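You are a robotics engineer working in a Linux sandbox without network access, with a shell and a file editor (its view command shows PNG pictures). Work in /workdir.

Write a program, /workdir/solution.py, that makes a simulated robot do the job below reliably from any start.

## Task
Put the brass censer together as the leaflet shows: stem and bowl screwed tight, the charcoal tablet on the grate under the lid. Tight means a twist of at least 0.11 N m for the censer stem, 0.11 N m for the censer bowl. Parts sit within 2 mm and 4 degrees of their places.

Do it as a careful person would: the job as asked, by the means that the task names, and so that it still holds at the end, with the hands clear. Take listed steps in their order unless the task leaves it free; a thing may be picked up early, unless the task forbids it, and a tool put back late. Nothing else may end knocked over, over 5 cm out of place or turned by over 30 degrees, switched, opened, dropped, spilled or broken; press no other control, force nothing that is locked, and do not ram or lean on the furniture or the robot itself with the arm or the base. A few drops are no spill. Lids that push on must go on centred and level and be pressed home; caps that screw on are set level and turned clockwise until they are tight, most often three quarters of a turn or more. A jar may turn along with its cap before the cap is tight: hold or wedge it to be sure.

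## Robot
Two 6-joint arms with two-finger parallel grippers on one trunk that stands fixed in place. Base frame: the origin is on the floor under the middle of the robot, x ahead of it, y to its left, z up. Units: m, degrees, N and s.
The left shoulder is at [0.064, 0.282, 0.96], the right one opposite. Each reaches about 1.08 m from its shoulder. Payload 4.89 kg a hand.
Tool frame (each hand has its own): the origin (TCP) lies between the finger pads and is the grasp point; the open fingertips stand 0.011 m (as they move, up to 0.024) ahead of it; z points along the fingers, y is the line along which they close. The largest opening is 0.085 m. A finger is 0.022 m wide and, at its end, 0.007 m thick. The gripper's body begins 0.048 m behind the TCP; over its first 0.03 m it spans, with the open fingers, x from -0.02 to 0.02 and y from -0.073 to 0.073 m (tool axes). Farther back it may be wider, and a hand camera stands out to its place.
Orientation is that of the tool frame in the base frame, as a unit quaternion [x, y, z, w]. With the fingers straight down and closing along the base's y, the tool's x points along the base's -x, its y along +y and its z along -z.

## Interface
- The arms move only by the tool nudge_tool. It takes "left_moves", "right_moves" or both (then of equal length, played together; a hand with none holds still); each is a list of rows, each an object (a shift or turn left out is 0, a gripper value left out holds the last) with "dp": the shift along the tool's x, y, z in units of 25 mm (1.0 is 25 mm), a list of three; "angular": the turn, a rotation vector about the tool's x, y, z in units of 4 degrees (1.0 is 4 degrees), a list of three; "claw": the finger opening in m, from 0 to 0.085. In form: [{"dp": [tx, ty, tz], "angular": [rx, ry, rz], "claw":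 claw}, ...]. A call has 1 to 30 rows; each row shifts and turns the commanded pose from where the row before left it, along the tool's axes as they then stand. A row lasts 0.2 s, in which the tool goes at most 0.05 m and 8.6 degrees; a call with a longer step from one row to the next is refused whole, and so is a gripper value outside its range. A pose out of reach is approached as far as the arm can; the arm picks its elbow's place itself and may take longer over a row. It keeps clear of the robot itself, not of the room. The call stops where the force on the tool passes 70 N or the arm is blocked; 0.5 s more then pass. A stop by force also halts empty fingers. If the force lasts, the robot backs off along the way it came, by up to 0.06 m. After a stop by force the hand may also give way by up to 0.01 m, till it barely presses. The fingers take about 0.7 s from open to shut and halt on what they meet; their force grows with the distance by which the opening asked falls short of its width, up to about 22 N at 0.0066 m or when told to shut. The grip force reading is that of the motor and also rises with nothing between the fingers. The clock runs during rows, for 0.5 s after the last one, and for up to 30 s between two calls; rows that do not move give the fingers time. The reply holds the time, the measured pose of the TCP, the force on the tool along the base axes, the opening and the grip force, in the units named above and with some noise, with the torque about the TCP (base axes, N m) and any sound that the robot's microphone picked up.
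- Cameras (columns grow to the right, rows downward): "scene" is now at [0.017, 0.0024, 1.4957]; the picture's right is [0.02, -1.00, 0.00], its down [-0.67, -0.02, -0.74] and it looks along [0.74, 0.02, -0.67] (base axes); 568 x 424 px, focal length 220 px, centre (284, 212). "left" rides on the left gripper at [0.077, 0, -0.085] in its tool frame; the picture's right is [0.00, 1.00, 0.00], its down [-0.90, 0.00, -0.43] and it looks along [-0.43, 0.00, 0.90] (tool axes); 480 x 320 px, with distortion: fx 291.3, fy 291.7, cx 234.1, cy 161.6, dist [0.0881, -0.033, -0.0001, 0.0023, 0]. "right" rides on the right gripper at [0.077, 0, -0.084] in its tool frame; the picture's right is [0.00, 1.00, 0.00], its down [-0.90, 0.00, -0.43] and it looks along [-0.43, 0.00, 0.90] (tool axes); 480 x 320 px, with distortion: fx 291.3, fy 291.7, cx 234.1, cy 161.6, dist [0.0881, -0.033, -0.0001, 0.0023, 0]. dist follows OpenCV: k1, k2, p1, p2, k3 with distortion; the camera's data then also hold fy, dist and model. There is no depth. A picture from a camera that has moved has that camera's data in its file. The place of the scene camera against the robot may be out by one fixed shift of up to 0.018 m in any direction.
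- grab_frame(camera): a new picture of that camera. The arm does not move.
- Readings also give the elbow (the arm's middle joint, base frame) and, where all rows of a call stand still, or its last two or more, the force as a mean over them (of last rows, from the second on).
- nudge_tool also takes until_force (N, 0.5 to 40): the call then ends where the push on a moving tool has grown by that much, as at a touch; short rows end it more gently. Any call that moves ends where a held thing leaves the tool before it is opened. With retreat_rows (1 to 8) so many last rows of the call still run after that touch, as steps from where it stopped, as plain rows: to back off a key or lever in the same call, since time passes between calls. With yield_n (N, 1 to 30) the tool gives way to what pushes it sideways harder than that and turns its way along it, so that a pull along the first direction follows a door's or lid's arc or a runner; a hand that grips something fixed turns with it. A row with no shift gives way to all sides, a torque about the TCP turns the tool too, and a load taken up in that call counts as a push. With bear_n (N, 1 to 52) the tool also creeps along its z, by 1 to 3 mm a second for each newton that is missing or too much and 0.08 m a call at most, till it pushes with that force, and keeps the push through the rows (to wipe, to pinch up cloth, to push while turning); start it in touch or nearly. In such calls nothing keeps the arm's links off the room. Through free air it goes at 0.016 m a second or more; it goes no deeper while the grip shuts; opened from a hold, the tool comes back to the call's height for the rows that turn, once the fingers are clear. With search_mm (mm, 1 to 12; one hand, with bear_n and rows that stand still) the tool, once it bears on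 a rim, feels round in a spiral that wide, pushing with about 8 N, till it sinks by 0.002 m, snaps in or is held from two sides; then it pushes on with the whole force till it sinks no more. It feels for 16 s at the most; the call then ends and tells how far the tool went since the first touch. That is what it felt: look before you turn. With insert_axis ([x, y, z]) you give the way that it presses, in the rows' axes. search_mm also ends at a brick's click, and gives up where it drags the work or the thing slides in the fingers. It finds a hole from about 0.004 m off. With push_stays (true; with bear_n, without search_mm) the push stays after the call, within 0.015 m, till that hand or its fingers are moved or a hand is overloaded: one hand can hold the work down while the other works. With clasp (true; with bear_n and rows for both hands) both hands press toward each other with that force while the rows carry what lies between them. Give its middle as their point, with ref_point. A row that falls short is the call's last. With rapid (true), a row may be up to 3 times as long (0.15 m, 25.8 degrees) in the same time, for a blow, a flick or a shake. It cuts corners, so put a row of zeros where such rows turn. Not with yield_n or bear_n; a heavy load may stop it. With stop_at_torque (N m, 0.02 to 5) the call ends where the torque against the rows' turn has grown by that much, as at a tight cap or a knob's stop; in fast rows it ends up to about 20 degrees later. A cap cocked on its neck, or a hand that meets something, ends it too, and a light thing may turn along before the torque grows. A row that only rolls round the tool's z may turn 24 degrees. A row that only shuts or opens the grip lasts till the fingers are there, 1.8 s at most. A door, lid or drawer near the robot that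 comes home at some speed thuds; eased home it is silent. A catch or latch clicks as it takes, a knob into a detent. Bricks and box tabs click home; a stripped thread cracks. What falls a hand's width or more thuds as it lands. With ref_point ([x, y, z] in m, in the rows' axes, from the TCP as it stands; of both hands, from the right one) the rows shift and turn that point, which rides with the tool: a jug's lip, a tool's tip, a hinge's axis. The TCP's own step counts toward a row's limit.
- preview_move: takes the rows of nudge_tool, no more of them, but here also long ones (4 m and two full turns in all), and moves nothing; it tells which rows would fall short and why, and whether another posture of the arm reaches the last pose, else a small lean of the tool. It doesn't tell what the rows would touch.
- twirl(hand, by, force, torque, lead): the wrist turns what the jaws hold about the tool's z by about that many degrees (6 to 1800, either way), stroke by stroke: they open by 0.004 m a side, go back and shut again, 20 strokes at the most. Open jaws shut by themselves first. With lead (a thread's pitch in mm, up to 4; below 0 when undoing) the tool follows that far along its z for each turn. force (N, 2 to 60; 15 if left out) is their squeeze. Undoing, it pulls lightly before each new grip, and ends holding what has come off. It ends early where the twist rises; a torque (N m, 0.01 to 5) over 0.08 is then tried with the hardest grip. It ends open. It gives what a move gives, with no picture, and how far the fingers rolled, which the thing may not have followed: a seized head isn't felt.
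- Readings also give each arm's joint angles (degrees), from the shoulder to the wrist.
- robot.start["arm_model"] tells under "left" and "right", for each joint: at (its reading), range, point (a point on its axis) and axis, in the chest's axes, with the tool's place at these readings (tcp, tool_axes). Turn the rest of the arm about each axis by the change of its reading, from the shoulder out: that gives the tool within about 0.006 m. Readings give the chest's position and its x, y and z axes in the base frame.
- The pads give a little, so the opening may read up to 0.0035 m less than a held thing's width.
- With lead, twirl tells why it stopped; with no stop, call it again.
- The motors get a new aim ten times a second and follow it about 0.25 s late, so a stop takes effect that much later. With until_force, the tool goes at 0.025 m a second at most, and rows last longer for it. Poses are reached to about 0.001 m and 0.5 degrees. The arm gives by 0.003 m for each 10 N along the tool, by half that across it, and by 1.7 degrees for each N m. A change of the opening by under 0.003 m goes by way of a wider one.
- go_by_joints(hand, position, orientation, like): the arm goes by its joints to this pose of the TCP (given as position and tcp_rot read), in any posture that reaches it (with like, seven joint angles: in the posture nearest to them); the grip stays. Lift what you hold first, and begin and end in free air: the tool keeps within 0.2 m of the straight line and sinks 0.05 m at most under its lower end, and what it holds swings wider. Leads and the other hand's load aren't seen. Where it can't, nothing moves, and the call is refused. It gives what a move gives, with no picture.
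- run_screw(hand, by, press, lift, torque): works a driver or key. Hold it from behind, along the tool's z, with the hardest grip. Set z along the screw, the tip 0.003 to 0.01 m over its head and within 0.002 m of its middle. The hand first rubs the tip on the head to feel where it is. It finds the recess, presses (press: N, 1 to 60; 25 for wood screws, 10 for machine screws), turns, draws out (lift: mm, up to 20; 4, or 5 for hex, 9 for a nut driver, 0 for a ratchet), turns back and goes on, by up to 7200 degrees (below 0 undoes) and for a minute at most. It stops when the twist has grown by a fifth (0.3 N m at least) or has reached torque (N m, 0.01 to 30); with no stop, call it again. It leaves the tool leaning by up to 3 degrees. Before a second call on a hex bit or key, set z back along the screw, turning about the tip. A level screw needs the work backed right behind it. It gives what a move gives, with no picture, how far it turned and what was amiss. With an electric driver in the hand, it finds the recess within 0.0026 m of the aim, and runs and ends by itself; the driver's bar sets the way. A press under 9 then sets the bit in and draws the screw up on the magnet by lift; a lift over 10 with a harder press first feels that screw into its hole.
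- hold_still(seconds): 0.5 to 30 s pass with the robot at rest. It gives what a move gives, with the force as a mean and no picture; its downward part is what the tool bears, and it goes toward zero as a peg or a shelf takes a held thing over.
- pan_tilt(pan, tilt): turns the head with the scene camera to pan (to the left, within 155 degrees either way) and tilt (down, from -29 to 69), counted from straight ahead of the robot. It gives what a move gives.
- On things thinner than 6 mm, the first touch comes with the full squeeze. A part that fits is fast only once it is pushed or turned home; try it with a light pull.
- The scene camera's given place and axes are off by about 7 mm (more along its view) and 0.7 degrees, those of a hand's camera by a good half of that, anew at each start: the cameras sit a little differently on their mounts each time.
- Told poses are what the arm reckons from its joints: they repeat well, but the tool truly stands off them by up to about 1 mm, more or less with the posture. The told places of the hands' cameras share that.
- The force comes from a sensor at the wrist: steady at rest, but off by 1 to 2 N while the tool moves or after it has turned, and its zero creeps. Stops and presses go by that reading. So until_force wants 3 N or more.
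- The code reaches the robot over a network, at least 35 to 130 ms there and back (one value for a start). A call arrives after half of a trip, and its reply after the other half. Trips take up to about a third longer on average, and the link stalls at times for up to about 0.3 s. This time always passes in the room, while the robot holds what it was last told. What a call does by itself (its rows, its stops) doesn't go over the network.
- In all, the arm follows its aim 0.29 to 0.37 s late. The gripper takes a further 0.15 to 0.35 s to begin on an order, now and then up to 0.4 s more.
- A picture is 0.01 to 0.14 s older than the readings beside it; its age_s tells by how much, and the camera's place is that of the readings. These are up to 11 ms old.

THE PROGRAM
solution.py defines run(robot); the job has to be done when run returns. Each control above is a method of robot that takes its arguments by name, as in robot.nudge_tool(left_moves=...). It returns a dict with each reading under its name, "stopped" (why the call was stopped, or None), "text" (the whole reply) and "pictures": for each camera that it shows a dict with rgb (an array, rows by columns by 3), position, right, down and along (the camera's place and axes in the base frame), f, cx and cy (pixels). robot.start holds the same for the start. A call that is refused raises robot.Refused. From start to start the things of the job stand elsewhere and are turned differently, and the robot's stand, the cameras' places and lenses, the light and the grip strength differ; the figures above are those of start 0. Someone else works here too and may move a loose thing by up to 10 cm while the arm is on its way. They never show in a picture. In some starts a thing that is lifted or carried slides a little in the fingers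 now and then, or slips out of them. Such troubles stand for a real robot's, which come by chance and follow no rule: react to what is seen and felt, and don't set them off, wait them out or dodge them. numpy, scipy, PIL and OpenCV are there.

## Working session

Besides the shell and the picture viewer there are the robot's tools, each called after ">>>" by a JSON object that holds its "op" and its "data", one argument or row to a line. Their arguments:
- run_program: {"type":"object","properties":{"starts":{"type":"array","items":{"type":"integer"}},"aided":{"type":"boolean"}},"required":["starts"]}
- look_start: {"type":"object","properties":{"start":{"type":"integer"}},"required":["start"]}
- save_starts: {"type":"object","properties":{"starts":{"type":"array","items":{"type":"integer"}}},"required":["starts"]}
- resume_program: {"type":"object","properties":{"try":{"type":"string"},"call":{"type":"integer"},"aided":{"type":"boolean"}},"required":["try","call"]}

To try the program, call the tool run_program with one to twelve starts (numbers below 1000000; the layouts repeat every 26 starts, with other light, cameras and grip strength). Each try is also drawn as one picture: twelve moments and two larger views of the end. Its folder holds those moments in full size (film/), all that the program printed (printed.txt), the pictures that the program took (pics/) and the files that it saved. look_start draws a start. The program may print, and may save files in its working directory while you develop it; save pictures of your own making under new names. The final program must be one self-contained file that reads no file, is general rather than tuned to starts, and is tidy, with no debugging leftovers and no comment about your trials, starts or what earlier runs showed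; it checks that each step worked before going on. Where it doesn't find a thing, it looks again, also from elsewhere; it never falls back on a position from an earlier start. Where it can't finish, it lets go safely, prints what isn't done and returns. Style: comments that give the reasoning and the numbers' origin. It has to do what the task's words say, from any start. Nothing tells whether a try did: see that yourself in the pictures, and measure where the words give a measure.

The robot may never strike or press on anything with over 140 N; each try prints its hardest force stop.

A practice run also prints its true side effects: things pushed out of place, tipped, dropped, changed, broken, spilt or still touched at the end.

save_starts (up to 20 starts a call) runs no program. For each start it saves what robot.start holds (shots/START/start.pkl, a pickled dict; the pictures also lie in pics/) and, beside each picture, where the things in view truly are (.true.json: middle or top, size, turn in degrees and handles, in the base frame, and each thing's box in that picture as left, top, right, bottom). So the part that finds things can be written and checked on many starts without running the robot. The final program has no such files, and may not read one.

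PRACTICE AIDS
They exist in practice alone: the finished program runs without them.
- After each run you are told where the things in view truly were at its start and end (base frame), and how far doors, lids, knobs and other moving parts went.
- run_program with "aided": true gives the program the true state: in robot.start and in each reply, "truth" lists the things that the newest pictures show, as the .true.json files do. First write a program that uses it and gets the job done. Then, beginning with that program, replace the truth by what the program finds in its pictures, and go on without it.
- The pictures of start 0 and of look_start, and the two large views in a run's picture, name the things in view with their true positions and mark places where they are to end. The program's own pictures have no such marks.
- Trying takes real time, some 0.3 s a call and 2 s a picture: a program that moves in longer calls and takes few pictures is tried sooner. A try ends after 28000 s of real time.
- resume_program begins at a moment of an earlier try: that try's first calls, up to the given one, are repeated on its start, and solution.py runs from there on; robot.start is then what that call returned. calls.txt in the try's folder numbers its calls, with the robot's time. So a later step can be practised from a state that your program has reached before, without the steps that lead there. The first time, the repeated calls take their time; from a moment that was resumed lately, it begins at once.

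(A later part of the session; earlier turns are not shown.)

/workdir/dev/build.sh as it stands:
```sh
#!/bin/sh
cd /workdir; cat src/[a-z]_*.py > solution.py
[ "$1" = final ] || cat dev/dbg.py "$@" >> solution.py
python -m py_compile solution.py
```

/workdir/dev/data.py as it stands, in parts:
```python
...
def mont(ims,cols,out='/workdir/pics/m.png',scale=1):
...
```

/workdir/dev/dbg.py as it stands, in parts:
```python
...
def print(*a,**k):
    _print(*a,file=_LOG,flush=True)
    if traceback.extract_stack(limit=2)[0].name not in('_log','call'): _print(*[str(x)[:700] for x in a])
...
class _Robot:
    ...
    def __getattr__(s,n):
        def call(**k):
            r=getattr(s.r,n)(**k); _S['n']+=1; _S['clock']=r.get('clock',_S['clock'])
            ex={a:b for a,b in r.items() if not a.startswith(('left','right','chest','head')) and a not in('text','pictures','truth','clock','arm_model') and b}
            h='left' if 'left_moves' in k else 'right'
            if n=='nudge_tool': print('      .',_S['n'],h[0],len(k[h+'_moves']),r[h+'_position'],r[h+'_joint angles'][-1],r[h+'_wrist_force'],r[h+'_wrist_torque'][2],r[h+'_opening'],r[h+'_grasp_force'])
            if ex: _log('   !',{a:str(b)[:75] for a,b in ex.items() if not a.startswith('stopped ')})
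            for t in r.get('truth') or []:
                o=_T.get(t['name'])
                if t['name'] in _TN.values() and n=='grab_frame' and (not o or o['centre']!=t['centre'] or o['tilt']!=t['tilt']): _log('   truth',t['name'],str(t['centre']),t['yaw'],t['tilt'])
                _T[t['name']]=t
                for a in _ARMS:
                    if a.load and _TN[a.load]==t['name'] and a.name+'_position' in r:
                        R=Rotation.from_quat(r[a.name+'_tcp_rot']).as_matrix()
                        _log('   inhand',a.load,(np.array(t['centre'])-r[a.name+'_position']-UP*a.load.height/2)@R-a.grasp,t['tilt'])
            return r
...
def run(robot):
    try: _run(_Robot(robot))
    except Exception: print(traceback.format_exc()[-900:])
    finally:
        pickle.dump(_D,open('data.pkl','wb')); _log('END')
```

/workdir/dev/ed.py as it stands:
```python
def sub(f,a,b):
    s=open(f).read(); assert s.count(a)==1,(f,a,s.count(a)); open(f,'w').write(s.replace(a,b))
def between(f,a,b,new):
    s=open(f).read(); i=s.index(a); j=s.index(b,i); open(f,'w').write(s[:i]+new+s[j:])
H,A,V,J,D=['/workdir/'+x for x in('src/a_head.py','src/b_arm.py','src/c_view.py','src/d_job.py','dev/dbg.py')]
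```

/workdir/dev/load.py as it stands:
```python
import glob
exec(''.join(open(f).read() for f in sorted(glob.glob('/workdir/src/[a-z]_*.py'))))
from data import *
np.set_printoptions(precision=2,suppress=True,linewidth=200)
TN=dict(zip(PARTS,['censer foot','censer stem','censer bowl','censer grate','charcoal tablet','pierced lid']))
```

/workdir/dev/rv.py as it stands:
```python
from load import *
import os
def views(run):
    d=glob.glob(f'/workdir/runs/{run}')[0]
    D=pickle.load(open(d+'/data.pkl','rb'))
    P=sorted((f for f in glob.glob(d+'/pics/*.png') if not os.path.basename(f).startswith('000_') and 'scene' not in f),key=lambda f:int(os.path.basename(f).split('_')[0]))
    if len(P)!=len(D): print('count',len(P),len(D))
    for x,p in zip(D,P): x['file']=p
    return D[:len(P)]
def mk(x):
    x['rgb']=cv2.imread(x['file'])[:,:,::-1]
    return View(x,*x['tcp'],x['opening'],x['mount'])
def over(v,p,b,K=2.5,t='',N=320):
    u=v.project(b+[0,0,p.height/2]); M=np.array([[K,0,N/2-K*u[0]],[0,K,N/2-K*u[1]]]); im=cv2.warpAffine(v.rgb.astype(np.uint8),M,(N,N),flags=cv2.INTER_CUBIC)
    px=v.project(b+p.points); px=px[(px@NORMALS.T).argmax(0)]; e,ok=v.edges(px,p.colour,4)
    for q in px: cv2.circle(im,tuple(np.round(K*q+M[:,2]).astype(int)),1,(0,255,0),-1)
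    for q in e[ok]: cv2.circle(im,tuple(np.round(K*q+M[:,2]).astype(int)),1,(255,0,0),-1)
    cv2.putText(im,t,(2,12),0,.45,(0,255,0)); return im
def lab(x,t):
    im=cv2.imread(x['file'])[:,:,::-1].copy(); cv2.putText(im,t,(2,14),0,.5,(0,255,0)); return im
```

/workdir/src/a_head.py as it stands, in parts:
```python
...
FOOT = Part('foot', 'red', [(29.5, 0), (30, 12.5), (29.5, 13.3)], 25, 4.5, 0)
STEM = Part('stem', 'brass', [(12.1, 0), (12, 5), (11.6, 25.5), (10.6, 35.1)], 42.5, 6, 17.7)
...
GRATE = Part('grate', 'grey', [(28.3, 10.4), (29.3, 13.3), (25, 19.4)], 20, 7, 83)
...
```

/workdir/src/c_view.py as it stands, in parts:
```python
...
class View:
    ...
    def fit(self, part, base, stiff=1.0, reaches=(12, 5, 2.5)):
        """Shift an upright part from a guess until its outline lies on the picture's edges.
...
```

>>> {"op": "run_program", "data": {
  "starts": [0,1,2,3,5,7,13,14,15,17,20,23],
  "aided": true
}}

```text
start 0: the program ran to its end; ended at 4 s after 3 calls; force stops 0; side effects: none; picture: runs/019_start0/film.png
truly, at the start (base frame, m): censer foot middle [0.91, 0.095, 0.752], turned 167.0 degrees; censer grate middle [0.793, 0.017, 0.75], turned 28.0 degrees; charcoal tablet middle [0.884, -0.119, 0.747], turned 178.0 degrees; pierced lid middle [0.8, 0.18, 0.767], turned -53.0 degrees; censer stem middle [0.727, -0.123, 0.761], turned 67.0 degrees; censer bowl middle [1.002, 0.046, 0.758], turned -97.0 degrees; long tape strip middle [0.805, 0.555, 0.827], its own corners [[0.806, 0.571, 0.845], [0.79, 0.562, 0.845], [0.803, 0.54, 0.809], [0.819, 0.549, 0.809]], 69% lying open; tape holder middle [0.836, 0.501, 0.791], turned -150.0 degrees
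truly, at the end (base frame, m): censer foot middle [0.91, 0.095, 0.752], turned 167.0 degrees; censer grate middle [0.793, 0.017, 0.75], turned 28.0 degrees; charcoal tablet middle [0.884, -0.119, 0.747], turned 178.0 degrees; pierced lid middle [0.8, 0.18, 0.767], turned -53.0 degrees; censer stem middle [0.727, -0.123, 0.761], turned 67.0 degrees; censer bowl middle [1.002, 0.046, 0.758], turned -97.0 degrees
Traceback (most recent call last):
  File "solution.py", line 1125, in run
    try: _run(_Robot(robot))
         ~~~~^^^^^^^^^^^^^^^
  File "solution.py", line 1051, in run
    job.assemble()
    ~~~~~~~~~~~~^^
  File "solution.py", line 544, in assemble
    self.survey()
    ~~~~~~~~~~~^^
  File "solution.py", line 573, in survey
    own.append(arm.view())
               ~~~~~~~~^^
  File "solution.py", line 1101, in view
    _D.append(dict({k:x for k,x in v.picture.items() if k!='rgb'},call=_S['n'],hand=self.name,tcp=(v.tcp,v.tool),opening=float(v.opening),mount=self.mount,truth=dict(_T),load=self.load and self.load.name,grasp=self.grasp,who=[s.name for s in traceback.extract_stack(limit=5

start 1: the program ran to its end; ended at 5 s after 3 calls; force stops 0; side effects: none; picture: runs/019_start1/film.png
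truly, at the start (base frame, m): censer foot middle [0.806, 0.158, 0.752], turned -50.0 degrees; censer grate middle [0.773, 0.015, 0.75], turned -82.0 degrees; charcoal tablet middle [0.959, 0.036, 0.747], turned 53.0 degrees; pierced lid middle [0.852, -0.138, 0.767], turned -26.0 degrees; censer stem middle [0.817, 0.245, 0.761], turned -61.0 degrees; censer bowl middle [0.871, 0.032, 0.758], turned -120.0 degrees; tape holder middle [0.886, 0.501, 0.791], turned -150.0 degrees
truly, at the end (base frame, m): censer foot middle [0.806, 0.158, 0.752], turned -50.0 degrees; censer grate middle [0.773, 0.015, 0.75], turned -82.0 degrees; charcoal tablet middle [0.959, 0.036, 0.747], turned 53.0 degrees; pierced lid middle [0.852, -0.138, 0.767], turned -26.0 degrees; censer stem middle [0.817, 0.245, 0.761], turned -61.0 degrees; censer bowl middle [0.871, 0.032, 0.758], turned -120.0 degrees
Traceback (most recent call last):
  File "solution.py", line 1125, in run
    try: _run(_Robot(robot))
         ~~~~^^^^^^^^^^^^^^^
  File "solution.py", line 1051, in run
    job.assemble()
    ~~~~~~~~~~~~^^
  File "solution.py", line 544, in assemble
    self.survey()
    ~~~~~~~~~~~^^
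  File "solution.py", line 573, in survey
    own.append(arm.view())
               ~~~~~~~~^^
  File "solution.py", line 1101, in view
    _D.append(dict({k:x for k,x in v.picture.items() if k!='rgb'},call=_S['n'],hand=self.name,tcp=(v.tcp,v.tool),opening=float(v.opening),mount=self.mount,truth=dict(_T),load=self.load and self.load.name,grasp=self.grasp,who=[s.name for s in traceback.extract_stack(limit=5

start 2: the program ran to its end; ended at 4 s after 3 calls; force stops 0; side effects: none; picture: runs/019_start2/film.png
truly, at the start (base frame, m): censer foot middle [0.794, -0.045, 0.752], turned -99.0 degrees; censer grate middle [0.993, -0.019, 0.75], turned 24.0 degrees; charcoal tablet middle [0.864, 0.083, 0.747], turned 33.0 degrees; pierced lid middle [1.043, 0.151, 0.767], turned 90.0 degrees; censer stem middle [0.755, 0.135, 0.761], turned 163.0 degrees; censer bowl middle [0.917, 0.241, 0.758], turned 84.0 degrees; long tape strip middle [0.805, 0.605, 0.827], its own corners [[0.806, 0.621, 0.845], [0.79, 0.612, 0.845], [0.803, 0.59, 0.809], [0.819, 0.599, 0.809]], 69% lying open; tape holder middle [0.836, 0.551, 0.791], turned -150.0 degrees
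truly, at the end (base frame, m): censer foot middle [0.794, -0.045, 0.752], turned -99.0 degrees; censer grate middle [0.993, -0.019, 0.75], turned 24.0 degrees; charcoal tablet middle [0.864, 0.083, 0.747], turned 33.0 degrees; pierced lid middle [1.043, 0.151, 0.767], turned 90.0 degrees; censer stem middle [0.755, 0.135, 0.761], turned 163.0 degrees; censer bowl middle [0.917, 0.241, 0.758], turned 84.0 degrees
Traceback (most recent call last):
  File "solution.py", line 1125, in run
    try: _run(_Robot(robot))
         ~~~~^^^^^^^^^^^^^^^
  File "solution.py", line 1051, in run
    job.assemble()
    ~~~~~~~~~~~~^^
  File "solution.py", line 544, in assemble
    self.survey()
    ~~~~~~~~~~~^^
  File "solution.py", line 573, in survey
    own.append(arm.view())
               ~~~~~~~~^^
  File "solution.py", line 1101, in view
    _D.append(dict({k:x for k,x in v.picture.items() if k!='rgb'},call=_S['n'],hand=self.name,tcp=(v.tcp,v.tool),opening=float(v.opening),mount=self.mount,truth=dict(_T),load=self.load and self.load.name,grasp=self.grasp,who=[s.name for s in traceback.extract_stack(limit=5

start 3: the program ran to its end; ended at 4 s after 3 calls; force stops 0; side effects: none; picture: runs/019_start3/film.png
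truly, at the start (base frame, m): censer foot middle [0.89, -0.12, 0.752], turned 4.0 degrees; censer grate middle [0.798, -0.044, 0.75], turned 66.0 degrees; charcoal tablet middle [1.05, -0.067, 0.747], turned 76.0 degrees; pierced lid middle [0.745, 0.106, 0.767], turned 175.0 degrees; censer stem middle [0.961, 0.306, 0.761], turned -29.0 degrees; censer bowl middle [0.786, 0.297, 0.758], turned -141.0 degrees; long tape strip middle [0.805, 0.555, 0.827], its own corners [[0.806, 0.571, 0.845], [0.79, 0.562, 0.845], [0.803, 0.54, 0.809], [0.819, 0.549, 0.809]], 69% lying open; tape holder middle [0.836, 0.501, 0.791], turned -150.0 degrees
truly, at the end (base frame, m): censer foot middle [0.89, -0.12, 0.752], turned 4.0 degrees; censer grate middle [0.798, -0.044, 0.75], turned 66.0 degrees; charcoal tablet middle [1.05, -0.067, 0.747], turned 76.0 degrees; pierced lid middle [0.745, 0.106, 0.767], turned 175.0 degrees; censer stem middle [0.961, 0.306, 0.761], turned -29.0 degrees; censer bowl middle [0.786, 0.297, 0.758], turned -141.0 degrees
Traceback (most recent call last):
  File "solution.py", line 1125, in run
    try: _run(_Robot(robot))
         ~~~~^^^^^^^^^^^^^^^
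  File "solution.py", line 1051, in run
    job.assemble()
    ~~~~~~~~~~~~^^
  File "solution.py", line 544, in assemble
    self.survey()
    ~~~~~~~~~~~^^
  File "solution.py", line 573, in survey
    own.append(arm.view())
               ~~~~~~~~^^
  File "solution.py", line 1101, in view
    _D.append(dict({k:x for k,x in v.picture.items() if k!='rgb'},call=_S['n'],hand=self.name,tcp=(v.tcp,v.tool),opening=float(v.opening),mount=self.mount,truth=dict(_T),load=self.load and self.load.name,grasp=self.grasp,who=[s.name for s in traceback.extract_stack(limit=5

start 5: the program ran to its end; ended at 5 s after 3 calls; force stops 0; side effects: none; picture: runs/019_start5/film.png
truly, at the start (base frame, m): censer foot middle [0.854, 0.084, 0.752], turned -18.0 degrees; censer grate middle [0.98, 0.074, 0.75], turned -118.0 degrees; charcoal tablet middle [0.87, 0.188, 0.747], turned 103.0 degrees; pierced lid middle [0.94, 0.25, 0.767], turned -102.0 degrees; censer stem middle [0.865, 0.007, 0.761], turned 102.0 degrees; censer bowl middle [0.949, -0.051, 0.758], turned 153.0 degrees; long tape strip middle [0.805, 0.605, 0.827], its own corners [[0.806, 0.621, 0.845], [0.79, 0.612, 0.845], [0.803, 0.59, 0.809], [0.819, 0.599, 0.809]], 69% lying open; tape holder middle [0.836, 0.551, 0.791], turned -150.0 degrees
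truly, at the end (base frame, m): censer foot middle [0.854, 0.084, 0.752], turned -18.0 degrees; censer grate middle [0.98, 0.074, 0.75], turned -118.0 degrees; charcoal tablet middle [0.87, 0.188, 0.747], turned 103.0 degrees; pierced lid middle [0.94, 0.25, 0.767], turned -102.0 degrees; censer stem middle [0.865, 0.007, 0.761], turned 102.0 degrees; censer bowl middle [0.949, -0.051, 0.758], turned 153.0 degrees
Traceback (most recent call last):
  File "solution.py", line 1125, in run
    try: _run(_Robot(robot))
         ~~~~^^^^^^^^^^^^^^^
  File "solution.py", line 1051, in run
    job.assemble()
    ~~~~~~~~~~~~^^
  File "solution.py", line 544, in assemble
    self.survey()
    ~~~~~~~~~~~^^
  File "solution.py", line 573, in survey
    own.append(arm.view())
               ~~~~~~~~^^
  File "solution.py", line 1101, in view
    _D.append(dict({k:x for k,x in v.picture.items() if k!='rgb'},call=_S['n'],hand=self.name,tcp=(v.tcp,v.tool),opening=float(v.opening),mount=self.mount,truth=dict(_T),load=self.load and self.load.name,grasp=self.grasp,who=[s.name for s in traceback.extract_stack(limit=5

start 7: the program ran to its end; ended at 5 s after 3 calls; force stops 0; side effects: none; picture: runs/019_start7/film.png
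truly, at the start (base frame, m): censer foot middle [0.795, 0.232, 0.752], turned -162.0 degrees; censer grate middle [0.956, 0.007, 0.75], turned -107.0 degrees; charcoal tablet middle [0.86, -0.18, 0.747], turned 85.0 degrees; pierced lid middle [0.848, -0.078, 0.767], turned 156.0 degrees; censer stem middle [0.776, -0.005, 0.761], turned -130.0 degrees; censer bowl middle [1.028, -0.14, 0.758], turned -174.0 degrees; long tape strip middle [0.805, 0.505, 0.827], its own corners [[0.806, 0.521, 0.845], [0.79, 0.512, 0.845], [0.803, 0.49, 0.809], [0.819, 0.499, 0.809]], 69% lying open; tape holder middle [0.836, 0.451, 0.791], turned -150.0 degrees; cellophane sheet middle [0.8, 0.7, 0.74], its own corners [[0.725, 0.795, 0.74], [0.725, 0.605, 0.74], [0.875, 0.605, 0.74], [0.875, 0.795, 0.74]], 100% lying open
truly, at the end (base frame, m): censer foot middle [0.795, 0.232, 0.752], turned -162.0 degrees; censer grate middle [0.956, 0.007, 0.75], turned -107.0 degrees; charcoal tablet middle [0.86, -0.18, 0.747], turned 85.0 degrees; pierced lid middle [0.848, -0.078, 0.767], turned 156.0 degrees; censer stem middle [0.776, -0.005, 0.761], turned -130.0 degrees; censer bowl middle [1.028, -0.14, 0.758], turned -174.0 degrees
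Traceback (most recent call last):
  File "solution.py", line 1125, in run
    try: _run(_Robot(robot))
         ~~~~^^^^^^^^^^^^^^^
  File "solution.py", line 1051, in run
    job.assemble()
    ~~~~~~~~~~~~^^
  File "solution.py", line 544, in assemble
    self.survey()
    ~~~~~~~~~~~^^
  File "solution.py", line 573, in survey
    own.append(arm.view())
               ~~~~~~~~^^
  File "solution.py", line 1101, in view
    _D.append(dict({k:x for k,x in v.picture.items() if k!='rgb'},call=_S['n'],hand=self.name,tcp=(v.tcp,v.tool),opening=float(v.opening),mount=self.mount,truth=dict(_T),load=self.load and self.load.name,grasp=self.grasp,who=[s.name for s in traceback.extract_stack(limit=5

start 13: the program ran to its end; ended at 4 s after 3 calls; force stops 0; side effects: none; picture: runs/019_start13/film.png
truly, at the start (base frame, m): censer foot middle [0.885, -0.183, 0.752], turned -2.0 degrees; censer grate middle [0.827, -0.068, 0.75], turned -62.0 degrees; charcoal tablet middle [0.806, -0.248, 0.747], turned 13.0 degrees; pierced lid middle [0.931, -0.042, 0.767], turned 76.0 degrees; censer stem middle [0.709, -0.202, 0.761], turned -158.0 degrees; censer bowl middle [0.701, -0.067, 0.758], turned -162.0 degrees; tape holder middle [0.786, 0.401, 0.791], turned -150.0 degrees; long tape strip middle [0.754, 0.456, 0.827], its own corners [[0.756, 0.471, 0.845], [0.74, 0.462, 0.845], [0.753, 0.44, 0.809], [0.769, 0.449, 0.809]], 69% lying open
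truly, at the end (base frame, m): censer foot middle [0.885, -0.183, 0.752], turned -2.0 degrees; censer grate middle [0.827, -0.068, 0.75], turned -62.0 degrees; charcoal tablet middle [0.806, -0.248, 0.747], turned 13.0 degrees; pierced lid middle [0.931, -0.042, 0.767], turned 76.0 degrees; censer stem middle [0.709, -0.202, 0.761], turned -158.0 degrees; censer bowl middle [0.701, -0.067, 0.758], turned -162.0 degrees; long tape strip middle [0.754, 0.456, 0.827], its own corners [[0.756, 0.471, 0.845], [0.74, 0.462, 0.845], [0.753, 0.44, 0.809], [0.769, 0.449, 0.809]], 69% lying open; tape holder middle [0.786, 0.401, 0.791], turned -150.0 degrees
Traceback (most recent call last):
  File "solution.py", line 1125, in run
    try: _run(_Robot(robot))
         ~~~~^^^^^^^^^^^^^^^
  File "solution.py", line 1051, in run
    job.assemble()
    ~~~~~~~~~~~~^^
  File "solution.py", line 544, in assemble
    self.survey()
    ~~~~~~~~~~~^^
  File "solution.py", line 573, in survey
    own.append(arm.view())
               ~~~~~~~~^^
  File "solution.py", line 1101, in view
    _D.append(dict({k:x for k,x in v.picture.items() if k!='rgb'},call=_S['n'],hand=self.name,tcp=(v.tcp,v.tool),opening=float(v.opening),mount=self.mount,truth=dict(_T),load=self.load and self.load.name,grasp=self.grasp,who=[s.name for s in traceback.extract_stack(limit=5

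start 14: the program ran to its end; ended at 4 s after 3 calls; force stops 0; side effects: none; picture: runs/019_start14/film.png
truly, at the start (base frame, m): censer foot middle [0.766, -0.037, 0.752], turned 35.0 degrees; censer grate middle [0.805, 0.168, 0.75], turned -168.0 degrees; charcoal tablet middle [0.623, -0.129, 0.747], turned 7.0 degrees; pierced lid middle [0.778, -0.192, 0.767], turned -97.0 degrees; censer stem middle [0.895, -0.102, 0.761], turned -37.0 degrees; censer bowl middle [0.643, -0.027, 0.758], turned 51.0 degrees; tape holder middle [0.736, 0.451, 0.791], turned -150.0 degrees; long tape strip middle [0.705, 0.505, 0.827], its own corners [[0.706, 0.521, 0.845], [0.69, 0.512, 0.845], [0.703, 0.49, 0.809], [0.719, 0.499, 0.809]], 69% lying open
truly, at the end (base frame, m): censer foot middle [0.766, -0.037, 0.752], turned 35.0 degrees; censer grate middle [0.805, 0.168, 0.75], turned -168.0 degrees; charcoal tablet middle [0.623, -0.129, 0.747], turned 7.0 degrees; pierced lid middle [0.778, -0.192, 0.767], turned -97.0 degrees; censer stem middle [0.895, -0.102, 0.761], turned -37.0 degrees; censer bowl middle [0.643, -0.027, 0.758], turned 51.0 degrees; long tape strip middle [0.705, 0.505, 0.827], its own corners [[0.706, 0.521, 0.845], [0.69, 0.512, 0.845], [0.703, 0.49, 0.809], [0.719, 0.499, 0.809]], 69% lying open; tape holder middle [0.736, 0.451, 0.791], turned -150.0 degrees
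Traceback (most recent call last):
  File "solution.py", line 1125, in run
    try: _run(_Robot(robot))
         ~~~~^^^^^^^^^^^^^^^
  File "solution.py", line 1051, in run
    job.assemble()
    ~~~~~~~~~~~~^^
  File "solution.py", line 544, in assemble
    self.survey()
    ~~~~~~~~~~~^^
  File "solution.py", line 573, in survey
    own.append(arm.view())
               ~~~~~~~~^^
  File "solution.py", line 1101, in view
    _D.append(dict({k:x for k,x in v.picture.items() if k!='rgb'},call=_S['n'],hand=self.name,tcp=(v.tcp,v.tool),opening=float(v.opening),mount=self.mount,truth=dict(_T),load=self.load and self.load.name,grasp=self.grasp,who=[s.name for s in traceback.extract_stack(limit=5

start 15: the program ran to its end; ended at 6 s after 3 calls; force stops 0; side effects: none; picture: runs/019_start15/film.png
truly, at the start (base frame, m): censer foot middle [0.942, 0.323, 0.752], turned 161.0 degrees; censer grate middle [0.767, -0.131, 0.75], turned 48.0 degrees; charcoal tablet middle [0.895, 0.075, 0.747], turned -81.0 degrees; pierced lid middle [0.887, 0.175, 0.767], turned -156.0 degrees; censer stem middle [0.772, 0.072, 0.761], turned 174.0 degrees; censer bowl middle [0.77, 0.194, 0.758], turned 77.0 degrees; long tape strip middle [0.805, 0.555, 0.827], its own corners [[0.806, 0.571, 0.845], [0.79, 0.562, 0.845], [0.803, 0.54, 0.809], [0.819, 0.549, 0.809]], 69% lying open; tape holder middle [0.836, 0.501, 0.791], turned -150.0 degrees; cellophane sheet middle [0.8, 0.75, 0.74], its own corners [[0.725, 0.845, 0.74], [0.725, 0.655, 0.74], [0.875, 0.655, 0.74], [0.875, 0.845, 0.74]], 100% lying open
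truly, at the end (base frame, m): censer foot middle [0.942, 0.323, 0.752], turned 161.0 degrees; censer grate middle [0.767, -0.131, 0.75], turned 48.0 degrees; charcoal tablet middle [0.895, 0.075, 0.747], turned -81.0 degrees; pierced lid middle [0.887, 0.175, 0.767], turned -156.0 degrees; censer stem middle [0.772, 0.072, 0.761], turned 174.0 degrees; censer bowl middle [0.77, 0.194, 0.758], turned 77.0 degrees
Traceback (most recent call last):
  File "solution.py", line 1125, in run
    try: _run(_Robot(robot))
         ~~~~^^^^^^^^^^^^^^^
  File "solution.py", line 1051, in run
    job.assemble()
    ~~~~~~~~~~~~^^
  File "solution.py", line 544, in assemble
    self.survey()
    ~~~~~~~~~~~^^
  File "solution.py", line 573, in survey
    own.append(arm.view())
               ~~~~~~~~^^
  File "solution.py", line 1101, in view
    _D.append(dict({k:x for k,x in v.picture.items() if k!='rgb'},call=_S['n'],hand=self.name,tcp=(v.tcp,v.tool),opening=float(v.opening),mount=self.mount,truth=dict(_T),load=self.load and self.load.name,grasp=self.grasp,who=[s.name for s in traceback.extract_stack(limit=5

start 17: the program ran to its end; ended at 4 s after 3 calls; force stops 0; side effects: none; picture: runs/019_start17/film.png
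truly, at the start (base frame, m): censer foot middle [0.704, -0.098, 0.752], turned -164.0 degrees; censer grate middle [0.829, 0.142, 0.75], turned -126.0 degrees; charcoal tablet middle [0.732, 0.113, 0.747], turned 57.0 degrees; pierced lid middle [0.833, -0.026, 0.767], turned 27.0 degrees; censer stem middle [0.63, 0.106, 0.761], turned 134.0 degrees; censer bowl middle [0.746, 0.038, 0.758], turned 4.0 degrees; long tape strip middle [0.705, 0.555, 0.827], its own corners [[0.706, 0.571, 0.845], [0.69, 0.562, 0.845], [0.703, 0.54, 0.809], [0.719, 0.549, 0.809]], 69% lying open; tape holder middle [0.736, 0.501, 0.791], turned -150.0 degrees
truly, at the end (base frame, m): censer foot middle [0.704, -0.098, 0.752], turned -164.0 degrees; censer grate middle [0.829, 0.142, 0.75], turned -126.0 degrees; charcoal tablet middle [0.732, 0.113, 0.747], turned 57.0 degrees; pierced lid middle [0.833, -0.026, 0.767], turned 27.0 degrees; censer stem middle [0.63, 0.106, 0.761], turned 134.0 degrees; censer bowl middle [0.746, 0.038, 0.758], turned 4.0 degrees; long tape strip middle [0.705, 0.555, 0.827], its own corners [[0.706, 0.571, 0.845], [0.69, 0.562, 0.845], [0.703, 0.54, 0.809], [0.719, 0.549, 0.809]], 69% lying open; tape holder middle [0.736, 0.501, 0.791], turned -150.0 degrees
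Traceback (most recent call last):
  File "solution.py", line 1125, in run
    try: _run(_Robot(robot))
         ~~~~^^^^^^^^^^^^^^^
  File "solution.py", line 1051, in run
    job.assemble()
    ~~~~~~~~~~~~^^
  File "solution.py", line 544, in assemble
    self.survey()
    ~~~~~~~~~~~^^
  File "solution.py", line 573, in survey
    own.append(arm.view())
               ~~~~~~~~^^
  File "solution.py", line 1101, in view
    _D.append(dict({k:x for k,x in v.picture.items() if k!='rgb'},call=_S['n'],hand=self.name,tcp=(v.tcp,v.tool),opening=float(v.opening),mount=self.mount,truth=dict(_T),load=self.load and self.load.name,grasp=self.grasp,who=[s.name for s in traceback.extract_stack(limit=5

start 20: the program ran to its end; ended at 4 s after 3 calls; force stops 0; side effects: none; picture: runs/019_start20/film.png
truly, at the start (base frame, m): censer foot middle [0.738, -0.065, 0.752], turned 100.0 degrees; censer grate middle [0.847, 0.123, 0.75], turned 96.0 degrees; charcoal tablet middle [0.924, 0.133, 0.747], turned 172.0 degrees; pierced lid middle [0.633, -0.02, 0.767], turned -3.0 degrees; censer stem middle [0.781, 0.123, 0.761], turned -63.0 degrees; censer bowl middle [0.829, -0.057, 0.758], turned 156.0 degrees; long tape strip middle [0.705, 0.555, 0.827], its own corners [[0.706, 0.571, 0.845], [0.69, 0.562, 0.845], [0.703, 0.54, 0.809], [0.719, 0.549, 0.809]], 69% lying open; tape holder middle [0.736, 0.501, 0.791], turned -150.0 degrees
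truly, at the end (base frame, m): censer foot middle [0.738, -0.065, 0.752], turned 100.0 degrees; censer grate middle [0.847, 0.123, 0.75], turned 96.0 degrees; charcoal tablet middle [0.924, 0.133, 0.747], turned 172.0 degrees; pierced lid middle [0.633, -0.02, 0.767], turned -3.0 degrees; censer stem middle [0.781, 0.123, 0.761], turned -63.0 degrees; censer bowl middle [0.829, -0.057, 0.758], turned 156.0 degrees; long tape strip middle [0.705, 0.555, 0.827], its own corners [[0.706, 0.571, 0.845], [0.69, 0.562, 0.845], [0.703, 0.54, 0.809], [0.719, 0.549, 0.809]], 69% lying open; tape holder middle [0.736, 0.501, 0.791], turned -150.0 degrees
Traceback (most recent call last):
  File "solution.py", line 1125, in run
    try: _run(_Robot(robot))
         ~~~~^^^^^^^^^^^^^^^
  File "solution.py", line 1051, in run
    job.assemble()
    ~~~~~~~~~~~~^^
  File "solution.py", line 544, in assemble
    self.survey()
    ~~~~~~~~~~~^^
  File "solution.py", line 573, in survey
    own.append(arm.view())
               ~~~~~~~~^^
  File "solution.py", line 1101, in view
    _D.append(dict({k:x for k,x in v.picture.items() if k!='rgb'},call=_S['n'],hand=self.name,tcp=(v.tcp,v.tool),opening=float(v.opening),mount=self.mount,truth=dict(_T),load=self.load and self.load.name,grasp=self.grasp,who=[s.name for s in traceback.extract_stack(limit=5

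start 23: the program ran to its end; ended at 5 s after 3 calls; force stops 0; side effects: none; picture: runs/019_start23/film.png
truly, at the start (base frame, m): censer foot middle [0.802, 0.109, 0.752], turned -98.0 degrees; censer grate middle [0.904, 0.264, 0.75], turned 3.0 degrees; charcoal tablet middle [0.68, 0.186, 0.747], turned 158.0 degrees; pierced lid middle [0.726, 0.01, 0.767], turned 121.0 degrees; censer stem middle [0.901, 0.052, 0.761], turned 155.0 degrees; censer bowl middle [0.88, 0.39, 0.758], turned 165.0 degrees; long tape strip middle [0.755, 0.655, 0.827], its own corners [[0.756, 0.671, 0.845], [0.74, 0.662, 0.845], [0.753, 0.64, 0.809], [0.769, 0.649, 0.809]], 69% lying open; tape holder middle [0.786, 0.601, 0.791], turned -150.0 degrees
truly, at the end (base frame, m): censer foot middle [0.802, 0.109, 0.752], turned -98.0 degrees; censer grate middle [0.904, 0.264, 0.75], turned 3.0 degrees; charcoal tablet middle [0.68, 0.186, 0.747], turned 158.0 degrees; pierced lid middle [0.726, 0.01, 0.767], turned 121.0 degrees; censer stem middle [0.901, 0.052, 0.761], turned 155.0 degrees; censer bowl middle [0.88, 0.39, 0.758], turned 165.0 degrees
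Traceback (most recent call last):
  File "solution.py", line 1125, in run
    try: _run(_Robot(robot))
         ~~~~^^^^^^^^^^^^^^^
  File "solution.py", line 1051, in run
    job.assemble()
    ~~~~~~~~~~~~^^
  File "solution.py", line 544, in assemble
    self.survey()
    ~~~~~~~~~~~^^
  File "solution.py", line 573, in survey
    own.append(arm.view())
               ~~~~~~~~^^
  File "solution.py", line 1101, in view
    _D.append(dict({k:x for k,x in v.picture.items() if k!='rgb'},call=_S['n'],hand=self.name,tcp=(v.tcp,v.tool),opening=float(v.opening),mount=self.mount,truth=dict(_T),load=self.load and self.load.name,grasp=self.grasp,who=[s.name for s in traceback.extract_stack(limit=5
```

```bash
cd /workdir/dev; rm -rf ../runs/019_*; python - <<'E'
from ed import *
sub(D,"{k:x for k,x in v.picture.items() if k!='rgb'}","{k:x for k,x in _S['pic'].items() if k!='rgb'}")
sub(D,"            h='left' if","            if n=='grab_frame': _S['pic']=r['pictures'][k['camera']]\n            h='left' if")
sub(D,"    except Exception: print(traceback.format_exc()[-900:])","    except Exception as e: _print(traceback.format_exc(),file=_LOG); print('CRASH',repr(e)[:100])")
E
./build.sh
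```

```text
(no output)
```

>>> {"op": "run_program", "data": {
  "starts": [17],
  "aided": true
}}

```text
start 17: the program ran to its end; ended at 636 s after 384 calls; force stops 0; side effects: censer grate is still touched; picture: runs/020_start17/film.png
truly, at the start (base frame, m): censer foot middle [0.704, -0.098, 0.752], turned -164.0 degrees; censer grate middle [0.829, 0.142, 0.75], turned -126.0 degrees; charcoal tablet middle [0.732, 0.113, 0.747], turned 57.0 degrees; pierced lid middle [0.833, -0.026, 0.767], turned 27.0 degrees; censer stem middle [0.63, 0.106, 0.761], turned 134.0 degrees; censer bowl middle [0.746, 0.038, 0.758], turned 4.0 degrees; long tape strip middle [0.705, 0.555, 0.827], its own corners [[0.706, 0.571, 0.845], [0.69, 0.562, 0.845], [0.703, 0.54, 0.809], [0.719, 0.549, 0.809]], 69% lying open; tape holder middle [0.736, 0.501, 0.791], turned -150.0 degrees
truly, at the end (base frame, m): censer foot middle [0.635, -0.092, 0.752], turned -167.0 degrees; censer grate middle [0.448, 0.449, 1.03], turned -118.0 degrees; charcoal tablet middle [0.732, 0.113, 0.747], turned 57.0 degrees; pierced lid middle [0.833, -0.026, 0.767], turned 27.0 degrees; censer stem middle [0.635, -0.092, 0.779], turned -131.0 degrees; censer bowl middle [0.635, -0.092, 0.811], turned 100.0 degrees; long tape strip middle [0.705, 0.555, 0.827], its own corners [[0.706, 0.571, 0.845], [0.69, 0.562, 0.845], [0.703, 0.54, 0.809], [0.719, 0.549, 0.809]], 69% lying open; tape holder middle [0.736, 0.501, 0.791], turned -150.0 degrees
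grate: slid in the fingers
grate: slid in the fingers
grate: slid in the fingers
Stopped: gave up on the grate. Not fitted: grate, tablet, lid.
```

```bash
cd /workdir; grep -v '^      \.\|truth\|inhand\|  !' runs/020_start17/log.txt | cut -c1-140 | awk '{$2="";print}' | sed -n 1,140p; grep inhand runs/020_start17/log.txt | grep grate | head -8
```

```text
21.0  choose_site -> [635.0, -90.0, 742.3]
21.0  >> unhold
21.0  >> pick left foot
31.2  fit pick measure v6 foot [703.2, -98.0, 741.5] d [0.1, -0.1, -0.2] 0.8833
35.1  fit g grip v7 foot [703.3, -98.1, 741.2] d [-0.1, 0.5, -0.3] 0.7667
43.7  grip left foot [703.3, -98.1, 741.2] -> True
45.0  choose_site -> [635.0, -90.0, 741.2]
45.0  >> set_down left [635.0, -90.0, 741.2]
57.9  lower left [635.0, -90.0, 741.2] -> 9.943e-05
61.4  >> hold
86.1  stud [634.6, -90.2, 741.2] -> ([634.8, -90.3, 741.2] 0.6492)
86.1  sight foot (0) -> [634.8, -90.3, 741.2]
96.0  stud [634.8, -90.3, 741.2] -> ([635.4, -90.6, 741.2] 0.5963)
102.5  stud [634.8, -90.3, 741.2] -> ([635.2, -90.6, 741.2] 0.5528)
102.5  sight foot -> [635.3, -90.6, 741.2]
102.5  >> add stem
102.5  >> pick left stem
106.3  fit pick measure v12 stem [629.8, 106.0, 740.4] d [0.2, -0.1, -0.5] 0.9667
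110.2  fit g grip v13 stem [630.0, 105.9, 739.8] d [0.2, 0.1, 0.2] 0.9833
114.0  grip left stem [630.0, 105.9, 739.8] -> True
120.0  fit set_on_stud check_load v14 stem [634.3, -91.6, 779.5] d [0.0, -0.1, 0.1] 0.9574
129.6  lower left [635.3, -90.6, 764.8] 0.0035 -> 0.0005002
133.8  stroke stem -> False
149.7  stroke stem -> False
165.6  stroke stem -> False
181.7  stroke stem -> False
196.6  stroke stem -> False
212.6  stroke stem -> False
228.7  stroke stem -> False
245.3  stroke stem -> False
261.5  stroke stem -> False
277.4  stroke stem -> False
296.2  stroke stem -> True
320.3  tighten stem -> 0.38
323.2  fit g sight v15 stem [635.3, -90.6, 757.5] d [-0.4, 0.5, 1.0] 0.95
329.6  fit g sight v16 stem [635.3, -90.6, 757.5] d [-0.0, -2.1, 1.1] 0.8833
329.6  sight stem -> [635.1, -91.4, 739.8]
329.6  >> add bowl
329.6  >> pick left bowl
333.6  fit pick measure v17 bowl [745.9, 38.1, 740.1] d [-0.0, 0.0, 0.1] 1
337.6  fit g grip v18 bowl [745.8, 38.1, 740.2] d [-0.3, 0.1, 0.2] 1
342.0  grip left bowl [745.8, 38.1, 740.2] -> True
348.1  fit set_on_stud check_load v19 bowl [635.9, -91.5, 815.1] d [0.1, -0.1, 0.4] 0.881
358.7  lower left [635.1, -91.4, 800.4] 0.0035 -> 0.0005999
362.9  stroke bowl -> False
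373.3  stroke bowl -> False
383.2  stroke bowl -> False
393.6  stroke bowl -> False
410.4  stroke bowl -> False
421.5  stroke bowl -> False
438.0  stroke bowl -> False
454.6  stroke bowl -> False
465.2  stroke bowl -> False
481.8  stroke bowl -> False
499.8  stroke bowl -> True
523.9  tighten bowl -> 0.72
526.8  fit g sight v20 bowl [635.1, -91.4, 792.9] d [0.2, 0.3, 0.7] 0.95
533.2  fit g sight v21 bowl [635.1, -91.4, 792.9] d [-0.4, -0.6, 0.8] 0.8333
533.2  sight bowl -> [635.0, -91.6, 740.2]
533.2  >> add grate
533.2  >> pick left grate
538.1  fit pick measure v22 grate [828.4, 142.2, 741.5] d [-0.1, 0.0, 0.3] 1
542.0  fit g grip v23 grate [828.3, 142.2, 741.8] d [0.4, -0.1, -0.7] 1
547.5  grip left grate [828.3, 142.2, 741.8] -> True
553.2  fit lay_on check_load v24 grate [634.0, -90.7, 846.2] d [0.4, -0.4, -1.8] 0.9318
grate:  in the fingers
553.2  >> free_hands
553.2  >> set_down left [640.0, 190.0, 742.3]
567.4  lower left [640.0, 190.0, 741.8] -> 0.0002026
570.6  >> add grate
570.6  >> pick left grate
572.7  fit pick measure v26 grate [640.8, 189.4, 742.2] d [-0.0, -0.0, 0.1] 1
576.4  fit g grip v27 grate [640.7, 189.4, 742.3] d [-0.2, -0.1, -0.8] 0.9
585.1  grip left grate [640.7, 189.4, 742.3] -> True
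590.5  fit lay_on check_load v28 grate [634.9, -91.2, 845.0] d [0.5, -0.4, -2.7] 0.9535
grate:  in the fingers
590.5  >> free_hands
590.5  >> set_down left [640.0, 190.0, 742.3]
598.0  lower left [640.0, 190.0, 742.3] -> 0.0001994
601.2  >> add grate
601.2  >> pick left grate
603.4  fit pick measure v30 grate [639.8, 190.2, 742.1] d [0.0, 0.0, -0.0] 1
607.3  fit g grip v31 grate [639.9, 190.2, 742.1] d [-0.1, -0.0, -0.8] 0.9333
616.0  grip left grate [639.9, 190.2, 742.1] -> True
621.4  fit lay_on check_load v32 grate [634.1, -91.8, 846.0] d [0.8, -0.7, -2.4] 0.8889
grate:  in the fingers
Stopped:  up on the grate. Not fitted: grate, tablet, lid.
621.4  >> unhold
635.6  END
 548.9 #331    inhand grate [-0.1, 0.2, 2.3] 0
 553.2 #332    inhand grate [-0.1, -0.3, 1.2] 0
 557.4 #334    inhand grate [0.2, 0.7, 1.2] 0
 558.9 #335    inhand grate [-0.1, 0.8, 1.3] 0
 560.0 #336    inhand grate [-0.3, -0.3, 2.2] 0
 561.1 #337    inhand grate [-0.1, 0.5, 2.3] 0
 562.2 #338    inhand grate [0.1, 0.6, 2.1] 0
 563.3 #339    inhand grate [0.1, 0.6, 2.0] 0
```

```bash
cd /workdir; L=runs/020_start17/log.txt; awk '/ 133.8 .*stroke stem/,/ 165.6 .*stroke stem/' $L | grep -v truth| cut -c7-110; echo; awk '/ 277.4 .*stroke stem/,/tighten stem/' $L | grep -v truth| cut -c7-110;echo; awk '/ 481.8 .*stroke bowl/,/tighten bowl/' $L | grep -v truth| cut -c7-110; cd dev; python - <<'E'
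from rv import *
D=views('020_start17'); ims=[]
for i,p,b in((22,GRATE,[828.3,142.2,740]),(23,GRATE,[828.3,142.2,740]),(24,GRATE,[634,-91,844.3]),(26,GRATE,[640.8,189.4,740]),(15,STEM,[635.1,-91.4,757.7]),(16,STEM,[635.1,-91.4,757.7]),(7,FOOT,[703.3,-98,740]),(6,FOOT,[703.3,-98,740])):
    v=mk(D[i]); c,sh=v.fit(p,np.array(b)/1e3,50); ims.append(over(v,p,c,1.9 if p is not STEM else 3.5,str(i)))
mont(ims,4)
E
```

```text
 #71 stroke stem -> False
. 72 l 1 [0.6359, -0.0902, 0.792] -25.9 [1.0, 7.3, -4.8] -0.09 0.0353 0.2
. 73 l 9 [0.6359, -0.0912, 0.7881] 109.0 [-0.7, 0.3, -0.1] 0.0 0.0353 0.0
. 74 l 2 [0.6349, -0.0913, 0.788] 109.0 [-0.7, -0.3, -0.4] 0.0 0.0353 0.0
. 75 l 2 [0.6349, -0.0902, 0.788] 108.9 [-0.4, -0.3, -0.3] 0.0 0.0353 0.1
. 76 l 2 [0.6361, -0.0902, 0.7881] 108.9 [-0.6, 0.1, -0.9] -0.01 0.0353 0.0
. 77 l 2 [0.6349, -0.0902, 0.7881] 108.9 [-0.3, 0.4, -0.4] 0.0 0.0353 0.0
. 78 l 2 [0.6349, -0.0912, 0.7882] 109.0 [-0.3, -0.1, -0.2] -0.01 0.0353 0.0
. 79 l 2 [0.6359, -0.0904, 0.7881] 108.9 [-0.9, -0.1, 0.0] 0.0 0.0353 0.1
. 80 l 1 [0.6355, -0.0903, 0.7881] 108.9 [-2.9, 1.0, 0.0] -0.01 0.0223 31.1
. 81 l 13 [0.6359, -0.0914, 0.7876] -26.0 [0.1, 4.4, -0.7] -0.05 0.0223 30.8
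. 82 l 1 [0.6359, -0.0912, 0.7877] -26.0 [1.2, 4.4, -4.5] -0.07 0.0223 30.9
 #82 stroke stem -> False
. 83 l 1 [0.636, -0.0901, 0.7878] -26.1 [1.5, 6.6, -4.5] -0.09 0.0353 0.1
. 84 l 9 [0.6359, -0.091, 0.7879] 109.1 [0.1, 0.0, -0.1] 0.0 0.0353 0.2
. 85 l 2 [0.6348, -0.091, 0.788] 109.1 [0.3, -0.4, 0.1] 0.0 0.0353 0.1
. 86 l 2 [0.6359, -0.0902, 0.7878] 109.0 [0.0, -0.3, -0.8] 0.01 0.0353 0.0
. 87 l 2 [0.6349, -0.0903, 0.7881] 109.0 [0.8, -0.5, -0.3] 0.01 0.0353 0.2
. 88 l 2 [0.6356, -0.0913, 0.7881] 109.1 [0.8, 0.1, 0.1] 0.01 0.0353 0.1
. 89 l 2 [0.6347, -0.0903, 0.7881] 109.0 [1.0, -0.3, 0.0] 0.01 0.0353 0.1
. 90 l 2 [0.6355, -0.0903, 0.7882] 109.0 [0.5, -0.7, -0.1] 0.01 0.0353 0.1
. 91 l 1 [0.6353, -0.0903, 0.7883] 109.0 [-1.0, 0.4, 0.6] 0.0 0.0232 30.8
. 92 l 13 [0.6357, -0.0914, 0.7878] -26.0 [-0.5, 4.5, -2.1] -0.05 0.0232 30.9
. 93 l 1 [0.6357, -0.0911, 0.7878] -26.0 [0.6, 4.2, -5.6] -0.06 0.0232 30.7
 #93 stroke stem -> False

 #169 stroke stem -> False
. 170 l 1 [0.6352, -0.0911, 0.7875] -25.7 [1.1, 7.1, -4.1] -0.07 0.0347 0.0
. 171 l 9 [0.6361, -0.0913, 0.7877] 109.2 [0.1, -0.1, 0.1] 0.0 0.0353 0.0
. 172 l 2 [0.6354, -0.0905, 0.7883] 109.1 [-0.3, 0.0, -0.3] 0.0 0.0347 0.1
. 173 l 1 [0.6352, -0.0905, 0.7883] 109.1 [-1.1, 0.3, -0.1] 0.0 0.0232 30.6
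. 174 l 2 [0.6352, -0.0905, 0.7883] 109.1 [-1.1, 0.6, 3.7] 0.0 0.0232 30.5
. 175 l 30 [0.6357, -0.091, 0.7881] 49.5 [-1.1, 3.7, 2.1] -0.02 0.0232 30.9
. 176 l 30 [0.6359, -0.091, 0.7878] 31.4 [0.1, 0.9, -0.5] -0.14 0.0232 30.7
 #176    ! {stopped:stopped in row 10 (left hand): the torque grew by the amount asked; the com}
. 177 l 1 [0.6359, -0.091, 0.7878] 31.4 [0.0, 1.0, -0.8] -0.14 0.0232 30.2
 #177 stroke stem -> True
. 178 l 1 [0.6359, -0.0911, 0.7879] 31.4 [0.0, 0.9, -1.2] -0.01 0.0353 0.0
. 179 l 6 [0.6359, -0.0911, 0.7878] 109.1 [-0.4, -2.8, 1.7] 0.03 0.0353 0.0
. 180 l 2 [0.6351, -0.09, 0.7879] 109.0 [-0.6, -3.6, 1.3] 0.04 0.0353 0.0
. 181 l 2 [0.6348, -0.091, 0.7879] 109.1 [-0.8, -3.0, 1.5] 0.04 0.0353 0.1
. 182 l 2 [0.6349, -0.091, 0.788] 109.1 [-0.7, -2.6, 1.5] 0.03 0.0353 0.1
. 183 l 2 [0.6359, -0.0901, 0.7881] 109.0 [-0.6, -3.0, 1.5] 0.04 0.0353 0.1
. 184 l 2 [0.635, -0.091, 0.7881] 109.0 [-0.5, -2.3, 2.0] 0.04 0.0353 0.0
. 185 l 2 [0.6351, -0.0909, 0.788] 109.0 [-0.4, -2.3, 1.9] 0.03 0.0353 0.0
. 186 l 1 [0.6352, -0.0909, 0.7881] 109.0 [0.3, -3.1, 2.0] 0.03 0.0229 31.2
. 187 l 2 [0.6352, -0.0906, 0.7881] 107.9 [-0.8, -5.2, 2.1] 0.18 0.0229 30.9
. 188 l 2 [0.6353, -0.0908, 0.7881] 106.5 [-0.1, -4.0, 1.8] 0.18 0.0229 30.5
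. 189 l 2 [0.6353, -0.0909, 0.7881] 105.0 [-0.2, -3.5, 2.2] 0.2 0.0229 30.7
. 190 l 2 [0.6353, -0.0909, 0.7881] 103.5 [-0.3, -3.2, 1.1] 0.21 0.0229 30.9
. 191 l 2 [0.6353, -0.091, 0.7881] 102.2 [-0.1, -2.6, 1.3] 0.23 0.0229 30.5
. 192 l 2 [0.6353, -0.091, 0.7881] 100.5 [0.2, -3.1, 1.5] 0.22 0.0229 30.9
. 193 l 2 [0.6354, -0.091, 0.7881] 99.3 [0.1, -2.8, 0.8] 0.23 0.0229 31.0
. 194 l 2 [0.6354, -0.0907, 0.7881] 97.6 [-0.3, -3.5, 1.2] 0.21 0.0229 30.5
. 195 l 2 [0.6354, -0.0909, 0.788] 96.2 [-0.4, -3.2, 1.6] 0.23 0.0229 30.9
. 196 l 2 [0.6354, -0.0911, 0.788] 94.6 [0.1, -3.7, 1.3] 0.4 0.0229 31.3
. 197 l 1 [0.6355, -0.0901, 0.7881] 94.0 [-0.4, -2.2, 1.6] 0.02 0.0353 0.1
 #197 tighten stem -> 0.38

 #291 stroke bowl -> False
. 292 l 1 [0.6349, -0.0911, 0.8326] -25.6 [1.1, 6.8, -4.8] -0.09 0.0701 0.1
. 293 l 9 [0.6352, -0.0913, 0.8326] 109.7 [-0.8, 0.5, 0.3] 0.01 0.0701 0.1
. 294 l 1 [0.6351, -0.0914, 0.8327] 109.6 [-0.4, -0.2, 0.4] 0.0 0.0583 30.1
. 295 l 2 [0.6352, -0.0915, 0.8327] 109.6 [-0.6, 0.5, 4.0] 0.0 0.0583 31.2
. 296 l 30 [0.6354, -0.0916, 0.8325] 49.8 [-0.1, 3.5, 2.3] -0.01 0.0583 30.1
. 297 l 30 [0.6354, -0.0916, 0.8325] 30.5 [-0.2, 1.4, -1.0] -0.1 0.0583 30.2
 #297    ! {stopped:stopped in row 11 (left hand): the torque grew by the amount asked; the com}
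. 298 l 1 [0.6354, -0.0916, 0.8325] 30.6 [0.0, 1.3, -0.7] -0.1 0.0583 30.7
 #298 stroke bowl -> True
. 299 l 1 [0.6354, -0.0916, 0.8325] 30.8 [0.4, 1.7, -0.8] -0.01 0.0701 0.2
. 300 l 6 [0.6354, -0.0916, 0.8324] 109.4 [-0.5, -3.0, 2.0] 0.04 0.0701 0.1
. 301 l 2 [0.6354, -0.0916, 0.8325] 109.3 [-0.7, -3.2, 1.5] 0.03 0.0701 0.1
. 302 l 2 [0.6354, -0.0916, 0.8325] 109.3 [-0.8, -3.0, 1.7] 0.04 0.0701 0.1
. 303 l 2 [0.6346, -0.0914, 0.8326] 109.4 [-0.6, -3.1, 1.5] 0.03 0.0701 0.0
. 304 l 2 [0.6354, -0.0908, 0.8325] 109.3 [-0.9, -2.9, 1.9] 0.03 0.0701 0.0
. 305 l 2 [0.6352, -0.0917, 0.8326] 109.4 [-1.0, -2.9, 1.8] 0.03 0.0701 0.0
. 306 l 1 [0.6353, -0.0917, 0.8327] 109.4 [-0.2, -3.0, 1.8] 0.04 0.058 30.5
. 307 l 2 [0.6353, -0.0917, 0.8327] 108.4 [-0.6, -3.0, 1.7] 0.19 0.058 30.2
. 308 l 2 [0.6353, -0.0917, 0.8327] 106.8 [-1.0, -2.8, 2.1] 0.2 0.058 30.7
. 309 l 2 [0.6353, -0.0918, 0.8327] 105.2 [-0.9, -2.8, 1.1] 0.2 0.058 31.5
. 310 l 2 [0.6353, -0.0918, 0.8327] 103.9 [-0.2, -2.7, 1.4] 0.2 0.058 30.0
. 311 l 2 [0.6353, -0.0918, 0.8327] 102.2 [-0.9, -2.7, 1.0] 0.21 0.058 30.5
. 312 l 2 [0.6353, -0.0918, 0.8327] 100.9 [-0.2, -2.6, 1.4] 0.23 0.058 30.4
. 313 l 2 [0.6353, -0.0918, 0.8327] 99.3 [-0.7, -2.9, 1.2] 0.23 0.058 30.0
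. 314 l 2 [0.6353, -0.0918, 0.8327] 98.0 [-0.6, -2.1, 1.8] 0.23 0.058 30.8
. 315 l 2 [0.6353, -0.0918, 0.8327] 96.3 [-0.4, -2.2, 1.6] 0.23 0.058 30.7
. 316 l 2 [0.6353, -0.0918, 0.8327] 95.3 [-0.7, -2.2, 1.5] 0.24 0.058 30.5
. 317 l 2 [0.6352, -0.0916, 0.8327] 94.3 [-1.0, -2.9, 1.3] 0.74 0.058 30.8
. 318 l 1 [0.6352, -0.0916, 0.8327] 92.8 [-0.6, -2.3, 1.7] 0.02 0.0691 0.1
 #318 tighten bowl -> 0.72
```

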